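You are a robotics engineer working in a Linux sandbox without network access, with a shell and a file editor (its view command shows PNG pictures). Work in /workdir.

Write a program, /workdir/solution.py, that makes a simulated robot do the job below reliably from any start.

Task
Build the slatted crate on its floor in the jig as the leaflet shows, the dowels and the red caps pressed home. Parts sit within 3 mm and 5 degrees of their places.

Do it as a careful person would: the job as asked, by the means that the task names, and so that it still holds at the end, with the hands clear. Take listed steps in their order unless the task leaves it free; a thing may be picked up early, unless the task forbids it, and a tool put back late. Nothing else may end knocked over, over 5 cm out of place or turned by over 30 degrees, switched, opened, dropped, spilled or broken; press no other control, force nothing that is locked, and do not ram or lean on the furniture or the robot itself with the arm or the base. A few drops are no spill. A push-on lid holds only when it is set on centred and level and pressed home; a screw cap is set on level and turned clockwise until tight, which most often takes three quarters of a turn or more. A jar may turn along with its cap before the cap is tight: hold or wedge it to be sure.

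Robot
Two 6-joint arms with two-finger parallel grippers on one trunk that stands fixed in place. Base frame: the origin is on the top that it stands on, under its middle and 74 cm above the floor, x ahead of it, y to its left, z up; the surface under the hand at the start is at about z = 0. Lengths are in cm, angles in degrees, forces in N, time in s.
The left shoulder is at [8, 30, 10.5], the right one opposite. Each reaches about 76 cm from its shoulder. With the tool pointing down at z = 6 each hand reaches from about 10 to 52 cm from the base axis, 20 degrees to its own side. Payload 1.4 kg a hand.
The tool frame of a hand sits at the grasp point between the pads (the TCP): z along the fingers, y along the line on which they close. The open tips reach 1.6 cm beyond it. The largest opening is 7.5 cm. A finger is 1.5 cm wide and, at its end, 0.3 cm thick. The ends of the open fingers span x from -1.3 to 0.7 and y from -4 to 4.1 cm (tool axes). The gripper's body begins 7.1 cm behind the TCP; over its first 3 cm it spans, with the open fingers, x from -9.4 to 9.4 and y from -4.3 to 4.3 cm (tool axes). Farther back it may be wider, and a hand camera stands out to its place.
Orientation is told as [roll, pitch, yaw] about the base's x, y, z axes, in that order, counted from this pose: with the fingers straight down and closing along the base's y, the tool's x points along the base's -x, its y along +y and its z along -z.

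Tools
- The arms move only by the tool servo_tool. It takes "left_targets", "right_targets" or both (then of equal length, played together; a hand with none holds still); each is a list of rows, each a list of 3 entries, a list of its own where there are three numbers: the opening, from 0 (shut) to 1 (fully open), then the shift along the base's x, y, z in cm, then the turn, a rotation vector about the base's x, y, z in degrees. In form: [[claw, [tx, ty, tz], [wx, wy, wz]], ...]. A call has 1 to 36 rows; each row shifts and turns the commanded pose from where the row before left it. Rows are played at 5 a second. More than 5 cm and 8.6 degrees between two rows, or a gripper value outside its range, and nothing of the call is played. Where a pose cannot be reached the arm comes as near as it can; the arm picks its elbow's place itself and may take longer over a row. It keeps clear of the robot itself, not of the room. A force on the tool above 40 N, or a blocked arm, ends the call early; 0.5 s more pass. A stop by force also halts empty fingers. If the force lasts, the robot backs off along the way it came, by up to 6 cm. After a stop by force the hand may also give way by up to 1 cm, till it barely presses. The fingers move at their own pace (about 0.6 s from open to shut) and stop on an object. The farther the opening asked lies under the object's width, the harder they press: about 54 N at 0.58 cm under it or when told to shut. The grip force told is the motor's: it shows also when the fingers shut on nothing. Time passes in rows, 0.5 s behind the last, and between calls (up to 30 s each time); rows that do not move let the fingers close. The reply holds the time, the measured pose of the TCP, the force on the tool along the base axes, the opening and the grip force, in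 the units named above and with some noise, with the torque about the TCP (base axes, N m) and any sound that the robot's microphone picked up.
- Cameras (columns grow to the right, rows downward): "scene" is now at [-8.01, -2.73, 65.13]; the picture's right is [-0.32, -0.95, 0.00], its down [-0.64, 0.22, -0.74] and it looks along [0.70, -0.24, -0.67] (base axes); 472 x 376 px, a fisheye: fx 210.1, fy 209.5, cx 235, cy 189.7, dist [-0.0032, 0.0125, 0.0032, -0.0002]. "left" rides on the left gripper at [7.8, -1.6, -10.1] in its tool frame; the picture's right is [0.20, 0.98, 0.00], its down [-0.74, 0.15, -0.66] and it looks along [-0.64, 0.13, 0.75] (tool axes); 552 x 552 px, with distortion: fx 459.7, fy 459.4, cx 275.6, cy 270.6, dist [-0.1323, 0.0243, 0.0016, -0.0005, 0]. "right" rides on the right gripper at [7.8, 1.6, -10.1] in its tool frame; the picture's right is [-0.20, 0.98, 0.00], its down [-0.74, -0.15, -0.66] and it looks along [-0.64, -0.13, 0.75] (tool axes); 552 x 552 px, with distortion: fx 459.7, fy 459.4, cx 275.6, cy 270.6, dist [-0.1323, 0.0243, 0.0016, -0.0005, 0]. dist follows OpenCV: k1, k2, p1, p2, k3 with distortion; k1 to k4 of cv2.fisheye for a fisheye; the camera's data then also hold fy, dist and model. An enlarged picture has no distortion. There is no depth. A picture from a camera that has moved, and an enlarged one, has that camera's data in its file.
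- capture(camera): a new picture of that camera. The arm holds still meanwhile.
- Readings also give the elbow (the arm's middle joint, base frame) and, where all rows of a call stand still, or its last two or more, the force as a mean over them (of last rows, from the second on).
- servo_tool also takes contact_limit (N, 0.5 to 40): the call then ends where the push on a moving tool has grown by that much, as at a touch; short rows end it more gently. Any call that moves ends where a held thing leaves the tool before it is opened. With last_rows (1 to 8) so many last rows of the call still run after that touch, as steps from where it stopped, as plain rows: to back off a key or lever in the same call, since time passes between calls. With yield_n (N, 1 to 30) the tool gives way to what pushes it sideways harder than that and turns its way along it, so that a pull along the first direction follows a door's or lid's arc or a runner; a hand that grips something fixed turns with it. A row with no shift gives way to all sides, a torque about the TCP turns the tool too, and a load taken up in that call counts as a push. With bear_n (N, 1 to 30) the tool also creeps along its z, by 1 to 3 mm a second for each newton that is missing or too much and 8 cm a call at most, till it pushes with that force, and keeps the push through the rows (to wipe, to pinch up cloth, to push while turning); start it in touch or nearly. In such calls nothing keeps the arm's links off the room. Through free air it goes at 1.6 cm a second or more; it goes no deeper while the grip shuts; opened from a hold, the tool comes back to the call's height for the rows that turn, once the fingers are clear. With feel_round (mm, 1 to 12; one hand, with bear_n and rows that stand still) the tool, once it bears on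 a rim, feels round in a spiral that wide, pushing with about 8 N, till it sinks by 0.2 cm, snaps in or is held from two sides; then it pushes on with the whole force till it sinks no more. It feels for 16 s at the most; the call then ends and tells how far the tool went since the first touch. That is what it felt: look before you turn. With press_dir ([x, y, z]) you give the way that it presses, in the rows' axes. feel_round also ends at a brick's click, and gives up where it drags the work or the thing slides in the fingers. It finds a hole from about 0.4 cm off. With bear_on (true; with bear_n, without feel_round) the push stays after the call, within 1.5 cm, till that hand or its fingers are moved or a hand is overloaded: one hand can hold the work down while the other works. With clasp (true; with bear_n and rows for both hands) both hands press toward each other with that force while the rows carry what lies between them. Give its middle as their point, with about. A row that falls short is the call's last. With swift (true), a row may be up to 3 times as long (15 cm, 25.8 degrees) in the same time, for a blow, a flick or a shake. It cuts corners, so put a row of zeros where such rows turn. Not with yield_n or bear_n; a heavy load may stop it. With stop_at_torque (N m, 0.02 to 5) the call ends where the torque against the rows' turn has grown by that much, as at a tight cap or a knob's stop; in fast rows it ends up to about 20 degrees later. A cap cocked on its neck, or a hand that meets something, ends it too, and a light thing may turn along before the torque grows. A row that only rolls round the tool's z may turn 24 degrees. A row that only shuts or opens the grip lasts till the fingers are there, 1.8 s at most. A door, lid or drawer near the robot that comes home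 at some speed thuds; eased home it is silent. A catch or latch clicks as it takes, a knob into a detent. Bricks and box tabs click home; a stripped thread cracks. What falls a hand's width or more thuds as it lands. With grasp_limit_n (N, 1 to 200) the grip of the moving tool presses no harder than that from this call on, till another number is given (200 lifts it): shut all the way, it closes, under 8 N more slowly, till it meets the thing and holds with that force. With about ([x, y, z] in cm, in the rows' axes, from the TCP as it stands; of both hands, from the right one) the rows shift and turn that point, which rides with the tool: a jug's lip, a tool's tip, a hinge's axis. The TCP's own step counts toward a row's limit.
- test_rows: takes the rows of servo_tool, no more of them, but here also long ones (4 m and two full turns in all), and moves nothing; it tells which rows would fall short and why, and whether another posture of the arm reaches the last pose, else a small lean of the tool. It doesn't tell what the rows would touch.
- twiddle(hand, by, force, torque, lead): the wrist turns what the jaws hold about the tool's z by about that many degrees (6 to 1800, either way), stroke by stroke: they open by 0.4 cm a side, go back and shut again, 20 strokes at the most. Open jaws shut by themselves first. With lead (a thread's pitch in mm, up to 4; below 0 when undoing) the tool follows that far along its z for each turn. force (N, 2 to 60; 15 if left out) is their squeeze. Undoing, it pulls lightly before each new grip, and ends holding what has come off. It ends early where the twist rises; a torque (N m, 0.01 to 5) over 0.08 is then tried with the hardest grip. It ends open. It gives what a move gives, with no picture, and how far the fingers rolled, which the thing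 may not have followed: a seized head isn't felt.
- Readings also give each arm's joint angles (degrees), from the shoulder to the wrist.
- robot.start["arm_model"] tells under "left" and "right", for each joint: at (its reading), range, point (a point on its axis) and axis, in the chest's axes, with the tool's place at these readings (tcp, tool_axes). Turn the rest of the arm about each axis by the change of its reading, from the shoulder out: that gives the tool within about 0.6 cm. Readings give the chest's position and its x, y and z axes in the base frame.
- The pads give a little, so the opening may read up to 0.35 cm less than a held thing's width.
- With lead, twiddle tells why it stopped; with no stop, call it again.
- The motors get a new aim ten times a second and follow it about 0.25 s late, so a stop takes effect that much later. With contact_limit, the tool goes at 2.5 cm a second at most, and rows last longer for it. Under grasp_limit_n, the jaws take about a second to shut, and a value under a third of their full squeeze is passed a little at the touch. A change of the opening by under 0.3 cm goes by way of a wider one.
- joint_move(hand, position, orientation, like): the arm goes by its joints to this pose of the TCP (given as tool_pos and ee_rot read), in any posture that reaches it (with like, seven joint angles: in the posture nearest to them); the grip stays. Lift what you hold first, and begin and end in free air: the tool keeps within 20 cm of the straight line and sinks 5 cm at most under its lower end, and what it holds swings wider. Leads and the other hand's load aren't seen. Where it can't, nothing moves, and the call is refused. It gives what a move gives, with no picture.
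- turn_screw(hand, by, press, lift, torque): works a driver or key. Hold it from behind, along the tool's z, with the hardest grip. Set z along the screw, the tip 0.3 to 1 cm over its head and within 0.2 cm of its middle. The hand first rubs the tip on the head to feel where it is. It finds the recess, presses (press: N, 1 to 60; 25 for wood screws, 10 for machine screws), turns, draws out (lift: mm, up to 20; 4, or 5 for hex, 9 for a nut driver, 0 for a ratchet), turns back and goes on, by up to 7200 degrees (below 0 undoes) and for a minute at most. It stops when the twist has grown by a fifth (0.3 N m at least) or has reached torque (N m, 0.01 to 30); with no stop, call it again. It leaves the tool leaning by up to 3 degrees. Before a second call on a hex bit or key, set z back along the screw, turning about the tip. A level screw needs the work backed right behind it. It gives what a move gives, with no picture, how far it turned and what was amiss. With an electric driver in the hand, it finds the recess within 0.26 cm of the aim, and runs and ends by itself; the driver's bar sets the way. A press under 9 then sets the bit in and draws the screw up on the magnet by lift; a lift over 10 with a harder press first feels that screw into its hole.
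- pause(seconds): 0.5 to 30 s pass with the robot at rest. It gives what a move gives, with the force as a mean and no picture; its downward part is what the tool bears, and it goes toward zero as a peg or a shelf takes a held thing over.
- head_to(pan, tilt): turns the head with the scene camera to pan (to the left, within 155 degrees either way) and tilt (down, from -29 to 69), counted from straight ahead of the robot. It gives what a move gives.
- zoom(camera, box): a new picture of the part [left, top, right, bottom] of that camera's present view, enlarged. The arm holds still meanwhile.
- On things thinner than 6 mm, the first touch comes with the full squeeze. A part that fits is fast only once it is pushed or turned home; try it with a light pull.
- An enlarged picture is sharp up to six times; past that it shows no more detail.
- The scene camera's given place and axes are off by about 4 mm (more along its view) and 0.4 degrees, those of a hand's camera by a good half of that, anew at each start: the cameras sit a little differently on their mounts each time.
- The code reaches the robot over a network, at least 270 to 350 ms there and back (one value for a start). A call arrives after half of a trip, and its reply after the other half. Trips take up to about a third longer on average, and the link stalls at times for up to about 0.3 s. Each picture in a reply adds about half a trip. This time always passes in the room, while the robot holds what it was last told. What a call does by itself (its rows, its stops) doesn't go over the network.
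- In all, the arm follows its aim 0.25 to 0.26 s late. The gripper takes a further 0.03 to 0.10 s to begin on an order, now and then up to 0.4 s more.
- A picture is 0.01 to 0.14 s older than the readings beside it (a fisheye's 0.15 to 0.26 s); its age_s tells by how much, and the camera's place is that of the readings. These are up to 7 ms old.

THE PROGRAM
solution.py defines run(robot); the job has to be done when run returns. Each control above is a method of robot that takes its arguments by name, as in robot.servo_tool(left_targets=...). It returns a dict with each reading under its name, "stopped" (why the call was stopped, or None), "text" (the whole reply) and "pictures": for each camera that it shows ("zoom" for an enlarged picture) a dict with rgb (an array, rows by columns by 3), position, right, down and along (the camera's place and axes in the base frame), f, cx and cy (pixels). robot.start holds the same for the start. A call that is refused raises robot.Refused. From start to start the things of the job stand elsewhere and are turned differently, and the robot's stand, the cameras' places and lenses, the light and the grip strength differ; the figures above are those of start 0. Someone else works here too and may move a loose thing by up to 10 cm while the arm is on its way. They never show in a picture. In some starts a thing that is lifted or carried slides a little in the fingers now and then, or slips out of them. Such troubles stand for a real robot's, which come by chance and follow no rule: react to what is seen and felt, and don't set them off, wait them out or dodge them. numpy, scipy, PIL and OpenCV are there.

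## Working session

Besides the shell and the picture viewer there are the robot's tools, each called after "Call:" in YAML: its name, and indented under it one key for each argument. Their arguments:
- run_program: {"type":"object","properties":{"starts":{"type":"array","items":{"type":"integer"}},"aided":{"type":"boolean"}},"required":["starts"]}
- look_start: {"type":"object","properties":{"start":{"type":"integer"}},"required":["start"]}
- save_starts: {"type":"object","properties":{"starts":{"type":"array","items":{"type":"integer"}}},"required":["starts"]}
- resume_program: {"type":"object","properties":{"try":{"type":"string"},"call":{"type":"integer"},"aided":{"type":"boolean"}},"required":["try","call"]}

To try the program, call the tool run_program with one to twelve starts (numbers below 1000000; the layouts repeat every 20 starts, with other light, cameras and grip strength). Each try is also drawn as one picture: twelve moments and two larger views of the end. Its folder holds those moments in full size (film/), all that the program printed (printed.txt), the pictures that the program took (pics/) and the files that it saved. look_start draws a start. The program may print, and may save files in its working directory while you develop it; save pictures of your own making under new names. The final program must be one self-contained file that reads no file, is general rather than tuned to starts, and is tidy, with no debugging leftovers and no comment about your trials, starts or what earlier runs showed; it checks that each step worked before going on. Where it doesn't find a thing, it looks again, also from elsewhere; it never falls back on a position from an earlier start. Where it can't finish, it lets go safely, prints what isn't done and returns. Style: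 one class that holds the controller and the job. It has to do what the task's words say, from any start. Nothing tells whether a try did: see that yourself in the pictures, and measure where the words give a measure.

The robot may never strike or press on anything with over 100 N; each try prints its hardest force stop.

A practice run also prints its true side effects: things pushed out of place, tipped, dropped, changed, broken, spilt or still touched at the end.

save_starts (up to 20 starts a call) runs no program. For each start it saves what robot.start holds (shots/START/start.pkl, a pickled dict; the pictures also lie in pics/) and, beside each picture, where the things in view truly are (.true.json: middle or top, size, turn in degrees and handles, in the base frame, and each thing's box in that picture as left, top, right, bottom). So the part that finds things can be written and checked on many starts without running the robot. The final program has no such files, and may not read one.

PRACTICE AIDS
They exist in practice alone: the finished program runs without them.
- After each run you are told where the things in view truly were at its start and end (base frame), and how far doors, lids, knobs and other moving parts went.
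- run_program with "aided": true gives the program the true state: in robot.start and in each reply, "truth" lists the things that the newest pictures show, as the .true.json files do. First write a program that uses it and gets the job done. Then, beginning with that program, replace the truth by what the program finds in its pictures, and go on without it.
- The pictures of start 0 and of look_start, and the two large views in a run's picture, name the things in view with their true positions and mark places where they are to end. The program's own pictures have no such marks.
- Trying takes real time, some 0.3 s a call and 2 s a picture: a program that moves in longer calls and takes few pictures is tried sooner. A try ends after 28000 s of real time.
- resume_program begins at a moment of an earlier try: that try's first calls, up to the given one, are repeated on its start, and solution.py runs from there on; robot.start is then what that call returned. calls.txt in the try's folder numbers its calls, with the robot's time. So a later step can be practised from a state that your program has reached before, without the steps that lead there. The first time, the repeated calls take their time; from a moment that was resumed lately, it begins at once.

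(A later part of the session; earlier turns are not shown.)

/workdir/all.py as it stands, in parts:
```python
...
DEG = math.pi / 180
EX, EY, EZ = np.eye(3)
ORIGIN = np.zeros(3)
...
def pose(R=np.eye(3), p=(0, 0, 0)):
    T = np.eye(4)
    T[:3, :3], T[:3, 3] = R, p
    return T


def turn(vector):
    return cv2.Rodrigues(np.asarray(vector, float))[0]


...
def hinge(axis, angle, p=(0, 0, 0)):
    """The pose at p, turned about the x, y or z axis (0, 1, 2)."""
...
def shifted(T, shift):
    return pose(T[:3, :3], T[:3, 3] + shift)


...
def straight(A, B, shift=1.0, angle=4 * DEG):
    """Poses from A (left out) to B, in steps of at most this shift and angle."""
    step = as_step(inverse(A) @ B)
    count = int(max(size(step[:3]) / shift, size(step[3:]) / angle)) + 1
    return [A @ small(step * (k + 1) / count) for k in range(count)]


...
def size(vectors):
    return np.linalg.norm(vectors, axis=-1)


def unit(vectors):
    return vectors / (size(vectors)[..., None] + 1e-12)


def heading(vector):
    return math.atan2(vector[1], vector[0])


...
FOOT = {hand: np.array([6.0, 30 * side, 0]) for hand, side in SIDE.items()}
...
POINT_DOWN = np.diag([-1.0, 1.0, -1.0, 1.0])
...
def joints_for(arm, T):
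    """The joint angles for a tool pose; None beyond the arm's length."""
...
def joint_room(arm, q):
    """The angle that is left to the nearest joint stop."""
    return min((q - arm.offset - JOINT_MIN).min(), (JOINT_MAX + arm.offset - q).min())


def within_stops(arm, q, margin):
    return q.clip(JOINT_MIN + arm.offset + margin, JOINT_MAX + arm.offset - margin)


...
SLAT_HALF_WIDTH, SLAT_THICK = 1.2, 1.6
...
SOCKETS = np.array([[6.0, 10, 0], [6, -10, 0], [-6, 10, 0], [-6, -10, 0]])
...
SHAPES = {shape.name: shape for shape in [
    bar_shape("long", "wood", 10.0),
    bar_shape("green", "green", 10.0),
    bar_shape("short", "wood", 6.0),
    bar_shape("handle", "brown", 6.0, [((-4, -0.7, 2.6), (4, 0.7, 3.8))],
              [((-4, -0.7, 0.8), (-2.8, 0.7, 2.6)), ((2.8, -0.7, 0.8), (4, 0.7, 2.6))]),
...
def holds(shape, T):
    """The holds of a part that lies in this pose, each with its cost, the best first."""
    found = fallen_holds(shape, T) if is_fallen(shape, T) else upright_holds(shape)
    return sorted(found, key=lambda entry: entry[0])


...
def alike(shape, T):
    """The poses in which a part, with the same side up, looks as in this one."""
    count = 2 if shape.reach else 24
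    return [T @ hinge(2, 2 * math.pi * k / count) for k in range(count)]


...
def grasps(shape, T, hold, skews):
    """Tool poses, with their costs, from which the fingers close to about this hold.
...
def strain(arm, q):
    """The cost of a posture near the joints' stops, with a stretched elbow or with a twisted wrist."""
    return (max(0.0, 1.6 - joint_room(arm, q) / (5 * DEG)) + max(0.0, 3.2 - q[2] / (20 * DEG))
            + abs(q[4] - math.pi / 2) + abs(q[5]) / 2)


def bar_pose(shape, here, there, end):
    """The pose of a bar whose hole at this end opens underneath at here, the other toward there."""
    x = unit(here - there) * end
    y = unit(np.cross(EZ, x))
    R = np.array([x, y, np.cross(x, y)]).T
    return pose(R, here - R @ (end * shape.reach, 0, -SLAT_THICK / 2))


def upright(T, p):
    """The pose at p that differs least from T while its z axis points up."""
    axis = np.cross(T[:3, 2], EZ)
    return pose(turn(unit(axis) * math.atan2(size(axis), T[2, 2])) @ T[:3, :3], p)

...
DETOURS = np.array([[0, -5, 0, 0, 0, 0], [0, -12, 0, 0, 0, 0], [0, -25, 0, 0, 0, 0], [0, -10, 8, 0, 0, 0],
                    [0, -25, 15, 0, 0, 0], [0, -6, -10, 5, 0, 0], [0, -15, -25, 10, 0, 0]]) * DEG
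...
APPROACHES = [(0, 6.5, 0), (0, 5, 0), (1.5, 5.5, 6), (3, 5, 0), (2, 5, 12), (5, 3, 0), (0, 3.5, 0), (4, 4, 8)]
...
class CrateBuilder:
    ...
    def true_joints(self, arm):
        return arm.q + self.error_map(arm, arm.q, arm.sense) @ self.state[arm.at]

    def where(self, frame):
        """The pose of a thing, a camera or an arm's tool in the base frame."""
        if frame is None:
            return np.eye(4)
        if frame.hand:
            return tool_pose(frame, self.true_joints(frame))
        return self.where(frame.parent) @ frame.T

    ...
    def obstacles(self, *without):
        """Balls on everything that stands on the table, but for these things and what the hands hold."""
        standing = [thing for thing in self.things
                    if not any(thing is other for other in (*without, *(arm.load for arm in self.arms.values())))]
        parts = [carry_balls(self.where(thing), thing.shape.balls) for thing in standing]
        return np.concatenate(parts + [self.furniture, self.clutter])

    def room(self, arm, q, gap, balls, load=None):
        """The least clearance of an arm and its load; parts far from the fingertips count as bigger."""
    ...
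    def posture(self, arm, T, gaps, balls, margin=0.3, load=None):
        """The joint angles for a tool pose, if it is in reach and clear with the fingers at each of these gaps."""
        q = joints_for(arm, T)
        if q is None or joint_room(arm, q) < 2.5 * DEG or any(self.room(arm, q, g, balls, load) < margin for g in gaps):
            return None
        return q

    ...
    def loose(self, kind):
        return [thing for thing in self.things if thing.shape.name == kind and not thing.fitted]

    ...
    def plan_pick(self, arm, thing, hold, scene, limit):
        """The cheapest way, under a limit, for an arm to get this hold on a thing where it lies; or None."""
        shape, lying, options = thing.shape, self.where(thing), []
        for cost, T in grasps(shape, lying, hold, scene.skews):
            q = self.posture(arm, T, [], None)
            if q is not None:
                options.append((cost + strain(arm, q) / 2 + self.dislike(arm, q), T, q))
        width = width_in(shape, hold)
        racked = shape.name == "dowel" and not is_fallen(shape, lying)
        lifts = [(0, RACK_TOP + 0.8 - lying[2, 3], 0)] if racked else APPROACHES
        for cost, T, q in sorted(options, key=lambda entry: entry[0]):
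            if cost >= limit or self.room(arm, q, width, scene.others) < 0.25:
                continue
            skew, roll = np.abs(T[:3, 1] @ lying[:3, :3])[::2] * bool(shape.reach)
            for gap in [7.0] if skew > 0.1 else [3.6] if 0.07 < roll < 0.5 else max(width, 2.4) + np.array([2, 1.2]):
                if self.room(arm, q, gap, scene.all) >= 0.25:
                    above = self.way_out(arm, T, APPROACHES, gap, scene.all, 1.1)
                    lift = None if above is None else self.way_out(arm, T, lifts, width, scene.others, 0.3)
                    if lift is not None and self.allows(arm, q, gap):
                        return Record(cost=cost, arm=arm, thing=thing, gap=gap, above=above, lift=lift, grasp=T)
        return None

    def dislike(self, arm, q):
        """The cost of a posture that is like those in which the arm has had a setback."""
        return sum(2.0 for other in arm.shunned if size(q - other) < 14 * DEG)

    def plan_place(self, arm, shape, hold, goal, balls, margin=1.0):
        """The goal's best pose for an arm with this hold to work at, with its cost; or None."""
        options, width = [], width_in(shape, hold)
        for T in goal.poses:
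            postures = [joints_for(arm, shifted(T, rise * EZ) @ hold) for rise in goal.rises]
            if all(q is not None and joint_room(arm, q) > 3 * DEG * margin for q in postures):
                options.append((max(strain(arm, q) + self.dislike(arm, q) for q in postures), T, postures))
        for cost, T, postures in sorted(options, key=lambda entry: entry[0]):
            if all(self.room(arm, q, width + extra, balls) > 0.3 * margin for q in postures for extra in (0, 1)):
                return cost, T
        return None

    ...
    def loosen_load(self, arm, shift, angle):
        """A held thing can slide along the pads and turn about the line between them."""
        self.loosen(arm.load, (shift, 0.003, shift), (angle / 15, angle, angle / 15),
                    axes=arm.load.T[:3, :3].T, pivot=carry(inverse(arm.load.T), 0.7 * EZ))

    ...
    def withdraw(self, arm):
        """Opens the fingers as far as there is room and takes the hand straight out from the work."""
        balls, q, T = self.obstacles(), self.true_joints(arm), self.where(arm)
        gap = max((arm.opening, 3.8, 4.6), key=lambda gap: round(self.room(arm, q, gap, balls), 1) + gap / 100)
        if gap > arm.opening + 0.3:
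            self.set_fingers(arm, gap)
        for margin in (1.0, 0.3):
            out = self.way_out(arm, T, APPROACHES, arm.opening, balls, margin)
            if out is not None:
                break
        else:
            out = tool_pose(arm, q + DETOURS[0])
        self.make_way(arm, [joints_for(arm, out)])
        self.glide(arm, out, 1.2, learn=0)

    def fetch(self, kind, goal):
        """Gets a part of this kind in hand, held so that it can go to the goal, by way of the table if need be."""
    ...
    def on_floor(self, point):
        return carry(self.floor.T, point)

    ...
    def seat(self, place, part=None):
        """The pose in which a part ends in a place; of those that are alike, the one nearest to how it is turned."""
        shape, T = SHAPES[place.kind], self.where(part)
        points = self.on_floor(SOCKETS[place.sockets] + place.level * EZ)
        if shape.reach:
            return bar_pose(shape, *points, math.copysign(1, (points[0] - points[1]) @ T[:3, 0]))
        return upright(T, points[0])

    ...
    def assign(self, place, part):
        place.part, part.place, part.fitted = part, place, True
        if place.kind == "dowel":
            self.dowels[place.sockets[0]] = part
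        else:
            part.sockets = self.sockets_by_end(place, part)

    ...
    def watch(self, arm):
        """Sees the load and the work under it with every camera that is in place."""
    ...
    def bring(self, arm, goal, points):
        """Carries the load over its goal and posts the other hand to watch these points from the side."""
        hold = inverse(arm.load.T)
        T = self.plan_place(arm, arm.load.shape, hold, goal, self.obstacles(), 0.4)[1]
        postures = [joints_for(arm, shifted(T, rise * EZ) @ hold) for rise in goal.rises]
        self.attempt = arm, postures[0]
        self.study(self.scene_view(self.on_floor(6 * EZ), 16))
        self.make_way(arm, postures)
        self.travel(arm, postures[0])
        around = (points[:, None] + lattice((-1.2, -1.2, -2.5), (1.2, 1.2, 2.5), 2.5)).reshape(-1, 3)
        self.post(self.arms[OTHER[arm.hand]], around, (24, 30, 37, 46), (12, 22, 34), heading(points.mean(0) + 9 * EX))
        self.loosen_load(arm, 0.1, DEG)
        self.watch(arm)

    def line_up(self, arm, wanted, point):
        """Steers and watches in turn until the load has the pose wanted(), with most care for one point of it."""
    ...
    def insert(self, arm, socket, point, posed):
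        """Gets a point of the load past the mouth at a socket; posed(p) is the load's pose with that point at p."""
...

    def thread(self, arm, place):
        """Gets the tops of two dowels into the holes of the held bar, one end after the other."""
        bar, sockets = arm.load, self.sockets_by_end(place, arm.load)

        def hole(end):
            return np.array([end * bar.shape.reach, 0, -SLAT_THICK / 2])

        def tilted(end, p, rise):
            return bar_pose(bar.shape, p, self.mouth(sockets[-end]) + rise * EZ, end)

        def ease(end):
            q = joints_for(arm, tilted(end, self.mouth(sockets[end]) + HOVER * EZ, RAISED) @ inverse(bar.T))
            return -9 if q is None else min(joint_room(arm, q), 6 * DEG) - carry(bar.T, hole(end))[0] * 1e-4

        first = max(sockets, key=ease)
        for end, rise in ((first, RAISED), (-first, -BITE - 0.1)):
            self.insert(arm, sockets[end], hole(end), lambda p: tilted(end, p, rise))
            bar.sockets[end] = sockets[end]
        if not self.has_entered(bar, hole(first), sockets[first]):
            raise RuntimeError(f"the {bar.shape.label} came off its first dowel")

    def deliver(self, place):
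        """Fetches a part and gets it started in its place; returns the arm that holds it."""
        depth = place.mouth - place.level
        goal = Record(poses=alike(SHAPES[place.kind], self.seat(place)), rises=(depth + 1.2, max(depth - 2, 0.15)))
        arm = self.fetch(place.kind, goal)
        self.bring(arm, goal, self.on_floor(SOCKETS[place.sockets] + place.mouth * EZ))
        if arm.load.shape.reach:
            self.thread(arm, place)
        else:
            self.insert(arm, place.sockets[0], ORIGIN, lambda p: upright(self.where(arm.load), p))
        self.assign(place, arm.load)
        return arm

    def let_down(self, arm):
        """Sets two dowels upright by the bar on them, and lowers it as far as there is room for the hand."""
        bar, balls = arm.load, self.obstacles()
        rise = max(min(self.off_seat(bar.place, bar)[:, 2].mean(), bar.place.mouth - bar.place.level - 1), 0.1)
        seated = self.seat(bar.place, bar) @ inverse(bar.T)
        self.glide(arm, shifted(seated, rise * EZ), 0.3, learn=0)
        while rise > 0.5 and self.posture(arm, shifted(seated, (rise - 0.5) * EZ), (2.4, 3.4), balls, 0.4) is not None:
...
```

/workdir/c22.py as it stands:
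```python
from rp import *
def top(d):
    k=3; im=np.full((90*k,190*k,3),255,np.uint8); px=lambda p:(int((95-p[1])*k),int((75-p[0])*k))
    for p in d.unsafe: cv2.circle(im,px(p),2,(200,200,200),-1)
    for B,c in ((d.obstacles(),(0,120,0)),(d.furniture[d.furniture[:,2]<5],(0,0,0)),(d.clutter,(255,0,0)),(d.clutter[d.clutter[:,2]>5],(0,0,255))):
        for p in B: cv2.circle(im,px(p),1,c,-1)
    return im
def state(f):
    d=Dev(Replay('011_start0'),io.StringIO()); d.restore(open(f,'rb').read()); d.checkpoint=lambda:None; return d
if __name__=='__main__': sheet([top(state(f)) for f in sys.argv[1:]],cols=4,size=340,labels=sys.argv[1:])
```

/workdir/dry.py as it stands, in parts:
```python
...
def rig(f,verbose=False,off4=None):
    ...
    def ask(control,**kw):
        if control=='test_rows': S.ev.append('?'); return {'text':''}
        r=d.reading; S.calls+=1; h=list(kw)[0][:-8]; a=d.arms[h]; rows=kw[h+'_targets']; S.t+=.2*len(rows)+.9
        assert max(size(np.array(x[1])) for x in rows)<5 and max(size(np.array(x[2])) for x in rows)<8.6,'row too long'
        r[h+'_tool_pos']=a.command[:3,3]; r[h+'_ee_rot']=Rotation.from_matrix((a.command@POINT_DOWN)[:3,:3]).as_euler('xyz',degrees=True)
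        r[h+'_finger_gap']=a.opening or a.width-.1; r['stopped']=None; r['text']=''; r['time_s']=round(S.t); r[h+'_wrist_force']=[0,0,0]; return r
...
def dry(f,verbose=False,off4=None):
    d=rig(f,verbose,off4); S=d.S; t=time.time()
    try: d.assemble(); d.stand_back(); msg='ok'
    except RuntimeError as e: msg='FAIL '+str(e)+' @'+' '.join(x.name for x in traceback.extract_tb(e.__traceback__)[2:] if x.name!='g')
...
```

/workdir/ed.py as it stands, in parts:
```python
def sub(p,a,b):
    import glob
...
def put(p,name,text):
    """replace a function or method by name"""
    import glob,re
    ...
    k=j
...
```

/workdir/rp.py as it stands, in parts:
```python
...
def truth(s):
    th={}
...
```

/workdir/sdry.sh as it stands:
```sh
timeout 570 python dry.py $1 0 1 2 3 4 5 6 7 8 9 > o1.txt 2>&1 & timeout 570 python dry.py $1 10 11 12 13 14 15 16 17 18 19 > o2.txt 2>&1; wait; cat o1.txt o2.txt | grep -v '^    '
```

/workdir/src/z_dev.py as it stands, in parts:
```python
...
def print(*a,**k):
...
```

```bash
cd /workdir; python - <<'E'
s=open('dry.py').read()
s=s.replace("""        r[h+'_tool_pos']=a.command[:3,3]; r[h+'_ee_rot']=Rotation.from_matrix((a.command@POINT_DOWN)""","""        C=a.command
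        for x in rows: C=pose(turn(np.array(x[2])*DEG)@C[:3,:3],C[:3,3]+x[1])
        r[h+'_tool_pos']=C[:3,3]; r[h+'_ee_rot']=Rotation.from_matrix((C@POINT_DOWN)""")
open('dry.py','w').write(s)
E
sh sdry.sh
```

```text
/st_0 ok t 1268 calls 347 pics 324 cpu 12  Rd1/20 Rd0/10 Rd0/10 Rd0/10 Rl2 Ll2 Rs2 Rs1 Rg2 Lg3 Rs2 Rs2 Rl3 Ll3 Rh2 Rh1?? Rc3/25 Rc2/20*? Rc0/10? Rc2/15 Rc0/10
/st_1 ok t 1342 calls 365 pics 330 cpu 13 ? Ld3/53 Ld0/10*?? Rd2/40!? Ld0/10* Rd1/20 Rd0/10? Ll3 Ll1? Ls0? Rs2 Lg3 Lg1 Ls4 Rs2 Ll3 Ll1 Lh5 Rh2?? Lc0/15? Rc3/25 Rc2/20* Lc0/10? Rc3/15
/st_2 ok t 1248 calls 343 pics 319 cpu 10  Rd0/10 Rd0/10 Rd0/10 Rd0/10? Rl2 Rl2 Rs1 Rs0 Rg2 Rg3?? Rs2 Rs3 Rl3 Rl4 Rh2 Rh3 Rc1/15 Rc0/10? Rc1/10 Rc0/10
/st_3 ok t 1339 calls 360 pics 323 cpu 15 ?? Rd2/35 Ld0/10*? Rd1/20 Rd0/10 Rd0/10 Ll3 Ll2?? Ls1? Rs1??? Rg2 Lg2 Rs4! Rs1 Ll3 Ll2 Rh4! Rh2 Lc1/20?? Rc1/15 Rc4/30 Lc0/10* Rc4/40 Rc0/10*
/st_4 ok t 1371 calls 371 pics 326 cpu 15  Ld1/20 Ld1/20 Ld2/25 Ld0/10* Rd2/25!? Ld0/10* Ll4 Ll3? Ls0 Ls1 Lg4 Lg3 Ls0 Ls6 Ll4 Ll4 Lh0 Lh1 Lc0/10? Lc1/10?? Lc1/10? Rc5/35! Lc0/10*
/st_5 ok t 1273 calls 347 pics 318 cpu 12  Rd0/10 Rd0/10 Rd0/10 Rd0/10 Rl1 Rl1? Rs1 Rs0 Rg2 Rg3 Rs1 Rs0 Rl2 Rl3 Rh1? Rh3?? Rc1/15? Rc0/10 Rc1/10 Rc0/10
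/st_6 ok t 1288 calls 359 pics 330 cpu 14  Ld2/34 Ld0/10* Ld2/40? Ld0/10* Rd2/40 Ld0/10* Rd1/20!? Ll3 Ll1 Ls0 Ls1 Lg3 Lg1 Ls1 Ls7 Ll3 Ll2 Lh0 Rh4? Lc0/10? Lc1/15 Lc1/20? Lc2/3
/st_7 ok t 1370 calls 377 pics 335 cpu 14  Ld2/35 Ld0/10* Ld2/40? Ld0/10* Rd2/35 Ld0/10* Rd1/20!? Ll2 Ll1? Ls0 Ls1 Lg2 Lg1 Ls0 Ls2 Ll2 Ll1 Lh4???? Rh1> Lh0 Lc0/10?? Lc1/15? Lc0/10 Lc1/10
/st_8 ok t 1360 calls 367 pics 329 cpu 14  Ld1/14 Ld1/14 Ld2/24 Ld0/10* Ld2/29 Ld0/10* Ll7 Ll3 Ls0 Ls0 Lg7 Lg5 Ls1 Ls4 Ll9 Ll6 Lh0 Lh3?? Lc0/10? Lc0/10? Lc0/10? Lc2/3
/st_9 ok t 1329 calls 363 pics 328 cpu 13  Ld0/10 Ld1/14 Ld1/19 Ld2/29 Ld0/10* Ll6 Ll2?? Ls0? Ls1? Lg6 Lg5 Ls1 Ls6 Ll6 Ll6 Lh1 Lh2? Lc0/10? Lc0/10 Lc1/10? Rc3/40> Lc0/10
st_10 ok t 1247 calls 342 pics 319 cpu 10  Rd0/10 Rd0/10 Rd0/10 Rd0/10? Rl2 Rl1 Rs1? Rs0 Rg3 Rg3 Rs1 Rs2 Rl3 Rl4 Rh1 Rh1 Rc1/15? Rc0/10? Rc1/10 Rc1/10
st_11 ok t 1275 calls 344 pics 315 cpu 13 ?? Rd2/35 Ld0/10*? Rd1/20 Rd0/10? Rd0/10 Rl3 Ll1 Ls3 Rs0 Lg3 Lg1?? Rs4! Rs1 Ll3 Ll1 Rh3! Rh3?? Lc1/15? Rc1/10? Lc1/10? Rc1/10
st_12 ok t 1288 calls 354 pics 328 cpu 12  Rd2/25 Ld1/15* Rd0/10 Rd0/10 Rd0/10? Rl3?? Rl1 Rs2 Rs1 Rg3 Lg2 Rs2 Rs1 Rl4 Ll3 Rh2 Rh2??? Lc3/30 Lc2/20*? Rc0/15 Lc2/20? Rc0/10
st_13 ok t 1262 calls 344 pics 319 cpu 11  Ld0/10 Ld1/15 Ld1/20 Ld2/25 Ll4 Ll2? Ls0 Ls0 Lg5 Lg2 Ls1 Ls1 Ll5 Ll5 Lh2 Lh7? Lc0/10 Lc0/10? Lc0/10 Lc1/10
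st_14 FAIL no cap can be reached @<lambda> fit deliver fetch t 1221 calls 343 pics 316 cpu 14  Ld2/35 Ld0/10* Ld2/40? Ld0/10* Rd2/40 Ld0/10* Rd1/20 Ll3 Ll2 Ls0 Ls2 Lg3 Lg2?? Ls3 Rs4 Ll3 Ll2?? Lh1 Lh3 Lc0/10? Lc1/15? Lc0/10
st_15 ok t 1215 calls 337 pics 315 cpu 11  Rd0/10 Rd0/10 Rd0/10 Rd1/15 Rl4? Rl2? Rs1? Rs0 Rg4 Rg3 Rs2 Rs4 Rl5 Ll4! Rh1 Rh3 Rc1/20 Rc0/15? Rc1/10 Rc1/10
st_16 ok t 1193 calls 331 pics 324 cpu 12  Ld0/10 Ld0/9 Ld0/9 Ld1/14 Ll4 Ll2? Ls1 Ls0 Lg4 Lg3? Ls1 Ls0 Ll4 Ll4 Lh1 Lh8 Lc1/20?? Lc1/15 Lc2/15 Lc3/35 Lc0/10*
st_17 FAIL no clear path for the left arm @<lambda> fit deliver fetch pick pick travel t 331 calls 92 pics 78 cpu 4  Ld1/15 Ld1/15 Ld1/20 Ld2/30? Ld0/10* Ll12 Ll5
st_18 ok t 1307 calls 347 pics 320 cpu 15 ??? Rd3/41 Ld0/10*? Rd1/21! Rd0/11? Rd0/11 Ll4 Ll2 Ls2 Rs1 Lg4 Lg3 Rs4 Rs3 Ll4 Ll2? Rh4 Rh4??? Lc1/20? Rc1/15? Lc1/10 Rc1/15
st_19 ok t 1336 calls 366 pics 329 cpu 15  Ld0/9 Ld1/14 Ld1/19 Ld2/24 Ll3 Ll2? Ls0? Ls0 Lg3 Lg2 Ls2 Rs2> Ls0 Ll7 Ll5 Lh0 Lh2?? Lc0/10? Lc0/10? Lc1/10?? Rc2/30> Lc0/10
```

```bash
cd /workdir; python - <<'E'
from dry import *
np.set_printoptions(precision=1,suppress=True,linewidth=200)
d=dry('v/st_14.pkl'); c=d.loose('cap')[0]; p=d.where(c)[:3,3]; print(p)
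for n,B in (('furn',d.furniture),('clut',d.clutter),('all',d.obstacles(c))):
    k=size(B[:,:3]-p).argmin(); print(n,B[k],size(B[k,:3]-p))
print([(t['name'],t['centre']) for t in truth(14) if size(np.array(t['centre'])-p)<12])
a=d.arms['right']
for cost,hold in holds(c.shape,d.where(c)):
    o=[]
    for _,T in grasps(c.shape,d.where(c),hold,(0,)):
        for a in d.arms.values():
            q=joints_for(a,T)
            if q is not None: o.append((round(joint_room(a,q)/DEG),a.hand[0],round(d.room(a,q,3.6,d.obstacles()),1)))
    print(round(math.asin(-hold[2,0])/DEG),sorted(o)[::-1][:5])
d=dry('v/st_17.pkl'); a=d.arms['left']; q=d.true_joints(a); print(q/DEG,d.where(a)[:3,3],d.room(a,q,a.gap,d.obstacles()),d.room(a,q,7,d.obstacles()),a.gap,d.attempt[1]/DEG)
print(d.out.getvalue()[-1500:]); print([l for l in d.out.getvalue().split('\n') if 'pick' in l][-3])
E
```

```text
st_14 FAIL no cap can be reached @<lambda> fit deliver fetch t 1221 calls 343 pics 316 cpu 14  Ld2/35 Ld0/10* Ld2/40? Ld0/10* Rd2/40 Ld0/10* Rd1/20 Ll3 Ll2 Ls0 Ls2 Lg3 Lg2?? Ls3 Rs4 Ll3 Ll2?? Lh1 Lh3 Lc0/10? Lc1/15? Lc0/10
[13.2 32.5  0. ]
furn [ 8.7 32.1  1.   1.1] 4.589106590501439
clut [53.4 33.   2.8  0.8] 40.343160924079996
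all [ 8.7 32.1  1.   1.1] 4.589106590501439
[]
10 [(10, 'l', np.float64(-0.9)), (10, 'l', np.float64(-1.6)), (10, 'l', np.float64(-1.7)), (10, 'l', np.float64(-2.1)), (10, 'l', np.float64(-2.4))]
15 [(11, 'l', np.float64(-2.5)), (11, 'l', np.float64(-2.5)), (11, 'l', np.float64(-2.5)), (11, 'l', np.float64(-2.5)), (10, 'l', np.float64(-2.9))]
3 [(13, 'l', np.float64(-0.7)), (13, 'l', np.float64(-2.5)), (13, 'l', np.float64(-3.6)), (12, 'l', np.float64(-0.6)), (12, 'l', np.float64(-1.4))]
20 [(11, 'l', np.float64(-2.5)), (11, 'l', np.float64(-2.5)), (10, 'l', np.float64(-2.4)), (10, 'l', np.float64(-3.0)), (10, 'l', np.float64(-3.0))]
25 [(11, 'l', np.float64(-2.4)), (10, 'l', np.float64(-3.0)), (10, 'l', np.float64(-3.0)), (9, 'l', np.float64(-3.8)), (9, 'l', np.float64(-3.8))]
-5 [(16, 'l', np.float64(-0.6)), (16, 'l', np.float64(-2.3)), (16, 'l', np.float64(-3.7)), (16, 'l', np.float64(-4.2)), (15, 'l', np.float64(0.6))]
30 [(10, 'l', np.float64(-2.9)), (8, 'l', np.float64(-3.6)), (8, 'l', np.float64(-3.6)), (7, 'l', np.float64(-3.0)), (7, 'l', np.float64(-3.1))]
35 [(8, 'l', np.float64(-3.5)), (7, 'l', np.float64(-2.9)), (7, 'l', np.float64(-3.3)), (6, 'l', np.float64(-2.6)), (6, 'l', np.float64(-3.0))]
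-15 [(21, 'l', np.float64(-2.1)), (21, 'l', np.float64(-3.5)), (20, 'l', np.float64(-0.4)), (20, 'l', np.float64(-3.6)), (19, 'l', np.float64(0.5))]
40 [(16, 'r', np.float64(-1.2)), (15, 'r', np.float64(-2.1)), (7, 'r', np.float64(-0.8)), (5, 'r', np.float64(-3.4)), (2, 'l', np.float64(-3.5))]
-25 [(23, 'l', np.float64(0.6)), (23, 'l', np.float64(-0.3)), (23, 'l', np.float64(-2.8)), (23, 'l', np.float64(-3.8)), (22, 'l', np.float64(-1.9))]
st_17 FAIL no clear path for the left arm @<lambda> fit deliver fetch pick pick travel t 331 calls 92 pics 78 cpu 3  Ld1/15 Ld1/15 Ld1/20 Ld2/30? Ld0/10* Ll12 Ll5
[-1.6 21.2 90.6 70.2 65.  88.2] [41.3 20.4 11.7] 1.794522658913742 2.9938168042532283 4.6 [-68.1  11.5 115.7  43.8  79.6 -50.2]
7 real 1
0 pick left dowel [ 33.8 -11.    0.6] cost 1.4 gap 4.4 at [0.  0.  8.2] pitch/roll [20.4 -0.1] q [55. 47. 48. 66. 87. -4.]
0 insert left
0   settled [ 0. -0.  0.]
0   line_up [ 0. -0.  0.] [ 0. -0.  0.]
0   feed [0.  0.1 0. ] [0, 0, 0]
0   entered 1 [ 0.   0.1 -4.6]
0   upright [ 1.4 -0.2]
0 fit [('dowel', [3], -1.6)] === t 188 real 2
0 pick left dowel [ 38.8 -11.    0.6] cost 2.3 gap 4.4 at [-0.  -0.   8.2] pitch/roll [30.5 -0.1] q [51. 43. 57. 50. 92.  6.]
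0 insert left
0   settled [ 0.  -0.   0.1]
0   line_up [ 0.  -0.   0.1] [ 0. -0. -0.]
0   feed [0. 0. 0.] [0, 0, 0]
0   entered 3 [ 0.   0.  -4.6]
0   upright [ 2.3 -0.8]
0 pick left dowel [29.3 20.   1.4] cost 0.1 gap 4.4 at [0.  0.  8.2] pitch/roll [10.  0.] q [ 23.  -1. 112.  60.  91.   8.]
0   upright [ 0.  -0.1]
0 fit [('long', [0, 1], 0.0)] === t 264 real 2
0 pick left long [33.1 59.7  0.8] cost 12.2 gap 4.4 at [9.6 0.  1.3] pitch/roll [-25.   0.] q [-48.  43.  79.  78.  75.  39.]
0 insert left
0   settled [ 0.  -0.   0.1]
0   line_up [ 0.  -0.   0.1] [-0.  0. -0.]
0   feed [ 0. -0.  0.] [0, 0, 0]
0   entered 1 [ 0.  -0.  -4.6]
0 insert left
0   settled [ 0. -0.  0.]
0   line_up [0. 0. 0.] [-0.  0.  0.]
0   feed [-0.  0.  0.] [0, 0, 0]
0   entered 0 [-0.   0.  -4.6]
0   entered 1 [ -0.2   0.3 -12.8]
0   let down 0.3 [0.1 0.  0.1] [0, 0, 0]
0 fit [('long', [2, 3], 0.0)] === t 320 real 3
0 pick left long [11.5 58.1  0.8] cost 5.4 gap 4.4 at [5.7 0.  1.3] pitch/roll [15. -0.] q [-68.  11. 116.  44.  80. -50.]

0 pick left dowel [29.3 20.   1.4] cost 0.1 gap 4.4 at [0.  0.  8.2] pitch/roll [10.  0.] q [ 23.  -1. 112.  60.  91.   8.]
```

```bash
cd /workdir; python - <<'E'
from dry import *
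np.set_printoptions(precision=1,suppress=True,linewidth=200)
for s in (17,8,9):
    d=rig(f'v/st_{s}.pkl'); print(s,d.floor.T[:3,3],{h:a.offset/DEG for h,a in d.arms.items()},[(d.where(t)[:2,3],round(heading(d.where(t)[:3,0])/DEG)) for t in d.loose('long')])
    for place in d.todo[4:6]:
        depth=place.mouth-place.level; goal = Record(poses=alike(SHAPES[place.kind], d.seat(place)), rises=(depth + 1.2, max(depth - 2, 0.15))); o=[]
        for c,h in holds(SHAPES['long'],np.eye(4)):
            for a in d.arms.values():
                p=d.plan_place(a,SHAPES['long'],h,goal,d.obstacles())
                if p: o.append((round(c+p[0],1),a.hand[0],round(math.asin(-h[2,0])/DEG),round(h[0,3]),np.round(joints_for(a,shifted(p[1],goal.rises[0]*EZ)@h)/DEG)))
        for x in sorted(o,key=lambda x:x[0])[:4]: print('  ',place.sockets,*x)
d=dry('v/st_14.pkl'); c=d.loose('cap')[0]; a=d.arms['left']
for cost,hold in holds(c.shape,d.where(c)):
    for _,T in grasps(c.shape,d.where(c),hold,(0,)):
        q=d.posture(a,T,[3.6],d.obstacles(),0.25)
        if q is not None:
            print(round(math.asin(-hold[2,0])/DEG),np.round(q/DEG),[ (round(d.room(a,q,3.6,d.obstacles()),1),round(joint_room(a,q)/DEG)) for q in [joints_for(a,shifted(T,z*EZ)) for z in (0,2,3.5,5,6.5)]].__repr__().replace('np.float64',''))
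E
```

```text
17 [35.3 30.   2.8] {'left': array([-0.7,  0.8,  0.2, -1.4, -2.2,  2.3]), 'right': array([0.5, 0.5, 0.3, 4.9, 0.7, 0.8])} [(array([33.1, 59.7]), -91), (array([39.2, 60. ]), 85), (array([48.7, 68.3]), -89), (array([11.5, 58.1]), 17)]
   [0, 1] 11.7 l 35 9 [  6.  21.  73.  83.  55. -83.]
   [0, 1] 11.8 l -25 -10 [-2. 21. 79. 82. 65. 88.]
   [0, 1] 12.0 l 40 9 [  4.  21.  74.  83.  50. -85.]
   [2, 3] 5.0 l 15 6 [ 14.  -4.  99.  83.  75. -76.]
   [2, 3] 5.4 l 20 6 [ 10.  -5.  99.  83.  70. -79.]
   [2, 3] 5.8 l 25 6 [  7.  -5. 100.  83.  65. -82.]
   [2, 3] 6.2 l -15 -6 [ -6.  -5. 104.  83.  75.  84.]
8 [35.4 29.9  2.8] {'left': array([-0.2,  0.8,  0.1,  0.5, -1.9,  1. ]), 'right': array([-0.4,  0.6, -0.1, -0.9, -0.7, -0.1])} [(array([33.7, 63.6]), -85), (array([39.4, 61.5]), -91), (array([49.7, 60.1]), 88), (array([15.3, 60.6]), -135)]
   [0, 1] 6.8 l -25 -6 [-8. 21. 79. 85. 65. 81.]
   [0, 1] 8.4 l -15 -8 [-1. 20. 77. 85. 75. 89.]
   [0, 1] 8.8 l 35 7 [  3.  19.  74.  86.  55. -87.]
   [0, 1] 8.8 l -25 -8 [-5. 20. 80. 83. 65. 84.]
   [2, 3] 3.0 l 10 4 [ 13.  -6. 100.  85.  80. -77.]
   [2, 3] 3.3 l 3 4 [ 18.  -4.  99.  85.  87. -72.]
   [2, 3] 3.4 l 15 4 [  9.  -6. 100.  85.  75. -80.]
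   [2, 3] 3.8 l 20 4 [  6.  -7. 101.  85.  70. -84.]
9 [35.4 30.   2.8] {'left': array([-0.7,  0.3,  0.3,  1.2, -3.3, -2.7]), 'right': array([-0.1,  0.6, -0. ,  3. , -0. , -0. ])} [(array([27.3, 59.4]), -76), (array([36.8, 61. ]), -82), (array([50.1, 61.1]), 89), (array([19.6, 57.8]), -89)]
   [0, 1] 6.1 l -15 -6 [-4. 19. 77. 86. 75. 86.]
   [0, 1] 6.6 l -25 -6 [-8. 20. 80. 85. 65. 81.]
   [0, 1] 8.0 l 25 8 [  8.  19.  73.  86.  65. -82.]
   [0, 1] 8.2 l -15 -8 [-1. 18. 78. 85. 75. 89.]
   [2, 3] 2.1 l 3 0 [  9.  -7. 102.  86.  87. -81.]
   [2, 3] 2.2 l 10 2 [  9.  -8. 101.  86.  80. -81.]
   [2, 3] 2.3 l 3 2 [ 14.  -7. 101.  86.  87. -76.]
   [2, 3] 2.5 l -5 0 [-14.  -6. 102.  86.  85.  76.]
st_14 FAIL no cap can be reached @<lambda> fit deliver fetch t 1221 calls 343 pics 316 cpu 13  Ld2/35 Ld0/10* Ld2/40? Ld0/10* Rd2/40 Ld0/10* Rd1/20 Ll3 Ll2 Ls0 Ls2 Lg3 Lg2?? Ls3 Rs4 Ll3 Ll2?? Lh1 Lh3 Lc0/10? Lc1/15? Lc0/10
-5 [-38. -27. 150.  63.  89.  22.] [((0.6), 15), ((0.5), 19), ((0.3), 16), ((0.2), 12), ((0.5), 9)]
-15 [-42. -14. 146.  63.  87.  18.] [((0.5), 19), ((0.8), 19), ((0.9), 15), ((0.5), 11), ((0.6), 7)]
-15 [-50. -17. 148.  64.  85.  24.] [((0.4), 17), ((0.2), 19), ((-0.2), 15), ((-0.1), 11), ((-0.5), 7)]
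-25 [-45.  -2. 142.  65.  85.  14.] [((0.6), 23), ((0.8), 17), ((0.2), 13), ((0.4), 9), ((0.6), 5)]
-25 [-54.  -5. 144.  65.  83.  20.] [((0.5), 21), ((0.5), 17), ((0.5), 13), ((0.3), 9), ((-0.3), 5)]
```

```bash
cd /workdir; python - <<'E'
from ed import *
put('n_','way_out','''
    def way_out(self, arm, T, moves, gap, balls):
        """The first of these moves (inward, up, tilt) that takes the tool clear from a pose; the pose it ends in."""
        inward = unit((FOOT[arm.hand] - T[:3, 3]) * [1, 1, 0])
        for margin, (back, up, tilt) in itertools.product((1.1, 0.3), moves):
            end = pose(turn(np.cross(EZ, inward) * tilt * DEG) @ T[:3, :3], T[:3, 3] + back * inward + up * EZ)
            if self.posture(arm, end, [gap], balls, margin) is not None and all(
                    self.posture(arm, U, [gap], balls, 0.15) is not None for U in straight(T, end, 1.2)[:-1]):
                return end
        return None
''')
sub('n_','APPROACHES, gap, scene.all, 1.1)','APPROACHES, gap, scene.all)')
sub('n_','lifts, width, scene.others, 0.3)','lifts, width, scene.others)')
sub('n_','''        for margin in (1.0, 0.3):
            out = self.way_out(arm, T, APPROACHES, arm.opening, balls, margin)
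            if out is not None:
                break
        else:
            out''','''        out = self.way_out(arm, T, APPROACHES, arm.opening, balls)
        if out is None:
            out''')
sub('n_','''                options.append((max(strain(arm, q) + self.dislike(arm, q) for q in postures), T, postures))
''','''                cost = max(strain(arm, q) + self.dislike(arm, q) for q in postures)
                options.append((cost + (T[2, 1] / (2.7 * DEG)) ** 2, T, postures))
''')
put('e_','bar_pose','''
def bar_pose(shape, here, there, end, roll=0.0):
    """The pose of a bar whose hole at this end opens underneath at here, the other toward there."""
    x = unit(here - there) * end
    y = unit(np.cross(EZ, x))
    R = turn(roll * x) @ np.array([x, y, np.cross(x, y)]).T
    return pose(R, here - R @ (end * shape.reach, 0, -SLAT_THICK / 2))
''')
sub('p_','''        """Carries the load over its goal and posts the other hand to watch these points from the side."""''','''        """Carries the load over a pose of its goal, which it returns, and posts the other hand to watch these points."""''')
sub('p_','''        self.loosen_load(arm, 0.1, DEG)
        self.watch(arm)
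''','''        self.loosen_load(arm, 0.1, DEG)
        self.watch(arm)
        return T
''')
sub('p_','def thread(self, arm, place):','def thread(self, arm, place, roll):')
sub('p_','+ rise * EZ, end)','+ rise * EZ, end, roll)')
put('p_','deliver','''
    def deliver(self, place):
        """Fetches a part and gets it started in its place; returns the arm that holds it.

        The holes' play lets a bar be started a little rolled, where the wrist is near its stop.
        """
        shape, depth = SHAPES[place.kind], place.mouth - place.level
        rolls = [hinge(0, roll * DEG) for roll in ((0, -2.5, 2.5, -4.5, 4.5, -6.5, 6.5) if shape.reach else (0,))]
        poses = [T @ roll for T in alike(shape, self.seat(place)) for roll in rolls]
        goal = Record(poses=poses, rises=(depth + 1.2, max(depth - 2, 0.15)))
        arm = self.fetch(place.kind, goal)
        T = self.bring(arm, goal, self.on_floor(SOCKETS[place.sockets] + place.mouth * EZ))
        if shape.reach:
            self.thread(arm, place, math.asin(T[2, 1]))
        else:
            self.insert(arm, place.sockets[0], ORIGIN, lambda p: upright(self.where(arm.load), p))
        self.assign(place, arm.load)
        return arm
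''')
E
sh sdry.sh o=-6 | tr -d '?'
```

```text
Traceback (most recent call last):
  File "/workdir/dry.py", line 37, in <module>
  File "/workdir/dry.py", line 31, in dry
  File "/workdir/all.py", line 2470, in assemble
  File "/workdir/dry.py", line 27, in <lambda>
  File "/workdir/src/z_dev.py", line 70, in g
  File "/workdir/all.py", line 2419, in fit
  File "/workdir/all.py", line 2317, in deliver
TypeError: 'NoneType' object is not subscriptable
Traceback (most recent call last):
  File "/workdir/dry.py", line 37, in <module>
  File "/workdir/dry.py", line 31, in dry
  File "/workdir/all.py", line 2470, in assemble
  File "/workdir/dry.py", line 27, in <lambda>
  File "/workdir/src/z_dev.py", line 70, in g
  File "/workdir/all.py", line 2419, in fit
  File "/workdir/all.py", line 2317, in deliver
TypeError: 'NoneType' object is not subscriptable
```

```bash
cd /workdir; sed -i "s/        br(arm,g,pts); w=\(.*\)$/        r=br(arm,g,pts); w=\1; S.ev.append(f'r{abs(r[2,1])\/DEG:.0f}'*int(abs(r[2,1])>.01)); return r/" dry.py; sh sdry.sh o=-6 | tr -d '?' | sed 's/calls [0-9]* pics [0-9]* //'
```

```text
/st_0 ok t 1269 cpu 14  Rd1/20 Rd0/10 Rd0/10 Rd0/10 Rl3 Ll2! Rs2 Rs1 Rg3 Lg3 Rs2 Rs2 Rl3 Ll3 Rh2 Rh1 Rc3/30 Rc2/20* Rc1/15 Lc2/25 Lc1/15* Rc1/10
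/st_1 ok t 1384 cpu 15  Ld3/53 Ld0/10* Rd2/40! Ld0/10* Rd1/20 Rd0/10 Ll3 Ll2 Ls1 Rs2 Lg3 Lg2 Ls4 Rs2 Ll3 Ll2 Lh5 Rh2 Lc1/15 Rc3/30 Rc2/20* Lc1/15 Lc3/25 Rc1/15*
/st_2 ok t 1186 cpu 13  Rd0/10 Rd0/10 Rd0/10 Rd1/15 Rl4r2 Ll3! Rs1 Rs1 Rg4r2 Lg4! Rs3 Rs3 Rl5r2 Ll4! Rh2 Rh3 Rc1/20 Rc1/15 Rc1/15 Rc1/15
/st_3 ok t 1330 cpu 17  Rd2/35 Ld0/10* Rd1/20 Rd0/10 Rd0/10 Ll3 Ll2 Ls1 Rs1 Rg2 Lg2 Rs4! Rs1 Ll3 Ll2 Rh4! Rh2 Lc1/20 Rc1/20 Rc4/30! Lc0/10* Rc4/40 Rc0/10*
/st_4 ok t 1308 cpu 13  Ld1/20 Ld1/20 Ld2/25 Ld0/10* Rd2/25! Ld0/10* Ll5r4 Ll6 Ls0 Ls1 Lg5r2 Lg6 Ls1 Ls6 Ll5r2 Ll6 Lh1 Lh1 Lc1/15 Lc1/15 Lc1/15 Lc2/15
/st_5 ok t 1231 cpu 12  Rd0/10 Rd0/10 Rd0/10 Rd0/15 Rl4r2 Rl3 Rs1 Rs1 Rg4r2 Lg4! Rs1 Rs1 Rl5 Ll4! Rh1 Rh4 Rc1/20 Rc1/15 Rc2/15 Rc1/15
/st_6 ok t 1287 cpu 16  Ld2/34 Ld0/10* Ld2/40 Ld0/10* Rd2/40 Ld0/10* Rd1/20! Ll4r2 Ll3 Ls0 Ls1 Lg5r2 Lg3 Ls1 Ls7 Ll5r2 Ll3 Lh0 Rh5 Lc1/15 Lc1/20 Lc1/15 Lc4/-15 Lc0/10*
/st_7 ok t 1319 cpu 15  Ld2/35 Ld0/10* Ld2/40 Ld0/10* Rd2/35 Ld0/10* Rd1/20! Ll4r2 Ll3 Ls0 Ls1 Lg4r2 Lg3 Ls0 Ls2 Ll4r2 Ll3 Lh4 Rh8r2 Lc0/15 Lc1/20 Lc1/15 Lc2/15
/st_8 FAIL no clear path for the left arm @<lambda> fit deliver fetch pick pick travel t 405 cpu 5  Ld1/14 Ld1/19 Ld2/24 Ld0/10* Ld2/29 Ld0/10* Ll10r6 Ll10r2 Ls1
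/st_9 FAIL no clear path for the left arm @<lambda> fit deliver fetch pick pick travel t 387 cpu 5  Ld1/15 Ld1/19 Ld1/19 Ld2/29 Ld0/10* Ll10r6 Ll10r2 Ls0
st_10 ok t 1192 cpu 12  Rd0/10 Rd0/10 Rd0/10 Rd0/15 Rl4r2 Rl3 Rs1 Rs1 Rg5r2 Lg4! Rs1 Rs2 Rl5r2 Ll5! Rh1 Rh1 Rc1/20 Rc1/15 Rc2/15 Rc1/15
st_11 ok t 1250 cpu 17  Rd2/35 Ld0/10* Rd1/20 Rd0/10 Rd0/10 Rl3 Ll2 Ls3 Rs1 Lg3 Lg2 Rs4!r2 Rs1 Ll3 Ll2 Rh3! Rh3 Lc1/20 Rc1/20 Lc1/15 Rc1/15
st_12 ok t 1303 cpu 15  Rd2/25 Ld1/15* Rd0/10 Rd0/10 Rd0/10 Rl3 Rl2 Rs2 Rs1 Rg3 Lg2 Rs2 Rs1 Rl4 Ll3 Rh2 Rh2 Lc3/30 Lc2/20* Rc1/15 Lc2/25 Lc1/15* Rc1/15
st_13 FAIL no clear path for the left arm @<lambda> fit deliver fetch pick pick travel t 372 cpu 4  Ld1/15 Ld1/15 Ld1/20 Ld2/25 Ll10r6 Ll10r2 Ls1
st_14 ok t 1325 cpu 15  Ld2/35 Ld0/10* Ld2/40 Ld0/10* Rd2/40 Ld0/10* Rd1/20! Ll5r2 Ll3 Ls0 Ls3 Lg5r2 Rg3! Ls4 Rs4 Ll5r2 Ll4 Lh1 Lh3 Lc0/15 Lc1/20 Lc1/15 Lc4/-15 Lc0/10*
st_15 ok t 1202 cpu 12  Rd1/15 Rd0/10 Rd0/10 Rd1/15 Rl5r2 Rl3 Rs1 Rs1 Rg5r2 Lg4! Rs2 Rs4 Rl5r2 Ll4! Rh2 Rh3 Rc1/20 Rc0/15 Rc1/15 Rc1/15
st_16 ok t 1214 cpu 13  Ld0/15 Ld0/9 Ld0/9 Ld1/14 Ll5r2 Ll3 Ls1 Ls1 Lg5r2 Lg4 Ls1 Ls1 Ll5r2 Ll5 Lh2 Lh8 Lc1/20 Lc1/15 Lc2/20 Lc2/15
st_17 ok t 1238 cpu 14  Ld1/15 Ld1/20 Ld1/20 Ld2/30 Ld0/10* Ll11r6 Ll8r2 Ls0 Ls1 Lg11r6 Lg9r2 Ls1 Ls3 Ll11r6 Ll15r4 Lh1 Lh2 Lc1/15 Lc1/15 Lc1/15 Lc1/15
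st_18 ok t 1244 cpu 18  Rd3/41 Ld0/10* Rd1/21! Rd0/11 Rd0/11 Ll4 Ll2 Ls2 Rs1 Lg4 Lg3 Rs5! Rs3 Ll4 Ll2 Rh4! Rh3 Lc1/20 Rc1/20 Lc1/15 Rc1/15
st_19 FAIL no clear path for the left arm @<lambda> fit deliver fetch pick pick travel t 370 cpu 5  Ld1/14 Ld1/14 Ld1/19 Ld2/24 Ll10r6 Ll10r2 Ls1
```

```bash
cd /workdir; python - <<'E'
from dry import *
np.set_printoptions(precision=1,suppress=True,linewidth=200)
for s in (8,19):
    d=dry(f'v/st_{s}.pkl',False,-6); a=d.arms['left']; q=d.true_joints(a); B=d.obstacles(); print(q/DEG,d.where(a)[:3,3],d.room(a,q,a.gap,B),a.gap,d.attempt[1]/DEG,joint_room(a,q)/DEG)
    print(*[l for l in d.out.getvalue().split('\n') if 'pick' in l or 'let' in l][-3:],sep='\n')
    for D in DETOURS: print(D/DEG,np.array([d.room(a,within_stops(a,q+D*t,3*DEG),a.gap,B) for t in np.linspace(0,1,9)]))
E
```

```text
/st_8 FAIL no clear path for the left arm @<lambda> fit deliver fetch pick pick travel t 405 calls 115 pics 100 cpu 5  Ld1/14 Ld1/19 Ld2/24 Ld0/10* Ld2/29 Ld0/10* Ll10r6 Ll10r2 Ls1
[ 18.6  -5.8 105.9  76.1  75.3 -70.9] [29.4 22.1 14.1] 1.745493901275406 4.6 [ 75.4  23.3  99.6  43.4  82.8 -23. ] 5.908792759472727
0 pick left long [33.7 63.6  0.8] cost 10.4 gap 4.4 at [-7.7  0.   1.3] pitch/roll [15.  0.] q [-57.  51.  56.  62. 100.  37.]
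0   let down 2.8 [ 0.2 -0.1  0.1] [0, 0, 0]
0 pick left short [15.5 -6.9  0.8] cost 0.6 gap 4.4 at [0.3 0.  1.3] pitch/roll [15. -0.] q [ 75.  23. 100.  43.  83. -23.]
[ 0. -5.  0.  0.  0.  0.] [1.7 1.8 1.8 1.8 1.8 1.7 1.7 1.7 1.7]
[  0. -12.   0.   0.   0.   0.] [1.7 1.8 1.7 1.7 1.7 2.3 2.9 3.5 4.1]
[  0. -25.   0.   0.   0.   0.] [1.7 1.7 1.8 3.  4.3 4.8 4.8 4.8 4.8]
[  0. -10.   8.   0.   0.   0.] [1.7 1.4 1.  0.7 0.9 1.  1.1 1.3 1.4]
[  0. -25.  15.   0.   0.   0.] [1.7 1.  1.1 1.5 1.9 2.3 2.6 3.  3.7]
[  0.  -6. -10.   5.   0.   0.] [1.7 1.5 1.4 1.8 2.6 3.4 4.2 4.8 4.8]
[  0. -15. -25.  10.   0.   0.] [1.7 1.4 3.4 4.8 4.8 4.8 4.8 4.8 4.8]
st_19 FAIL no clear path for the left arm @<lambda> fit deliver fetch pick pick travel t 370 calls 102 pics 90 cpu 5  Ld1/14 Ld1/14 Ld1/19 Ld2/24 Ll10r6 Ll10r2?? Ls1
[-19.5  -8.1 107.8  76.6 104.7  70. ] [29.3 37.9 14.1] 1.7477887770376022 4.6 [ 56.2  12.4 114.5  42.   79.5 -36.6] 5.3505716764967834
0 pick left long [33.2 60.1  0.8] cost 10.3 gap 4.4 at [7.7 0.  1.3] pitch/roll [15.  0.] q [-55.  42.  70.  56. 100.  33.]
0   let down 2.8 [0.2 0.1 0.1] [0, 0, 0]
0 pick left short [25.   2.7  0.8] cost 0.7 gap 4.4 at [0.3 0.  1.3] pitch/roll [15. -0.] q [ 56.  12. 114.  42.  79. -37.]
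[ 0. -5.  0.  0.  0.  0.] [1.7 1.8 1.8 1.8 1.7 1.7 1.7 1.7 1.7]
[  0. -12.   0.   0.   0.   0.] [1.7 1.8 1.7 1.7 1.7 2.1 2.7 3.3 3.8]
[  0. -25.   0.   0.   0.   0.] [1.7 1.7 1.7 2.8 4.  4.9 4.9 4.9 4.9]
[  0. -10.   8.   0.   0.   0.] [1.7 1.4 1.  0.7 0.9 1.  1.1 1.2 1.3]
[  0. -25.  15.   0.   0.   0.] [1.7 1.  1.1 1.5 1.8 2.2 2.5 2.8 3.5]
[  0.  -6. -10.   5.   0.   0.] [1.7 1.5 1.4 1.7 2.5 3.3 4.  4.8 4.9]
[  0. -15. -25.  10.   0.   0.] [1.7 1.3 3.3 4.9 4.9 4.9 4.9 4.9 4.9]
```

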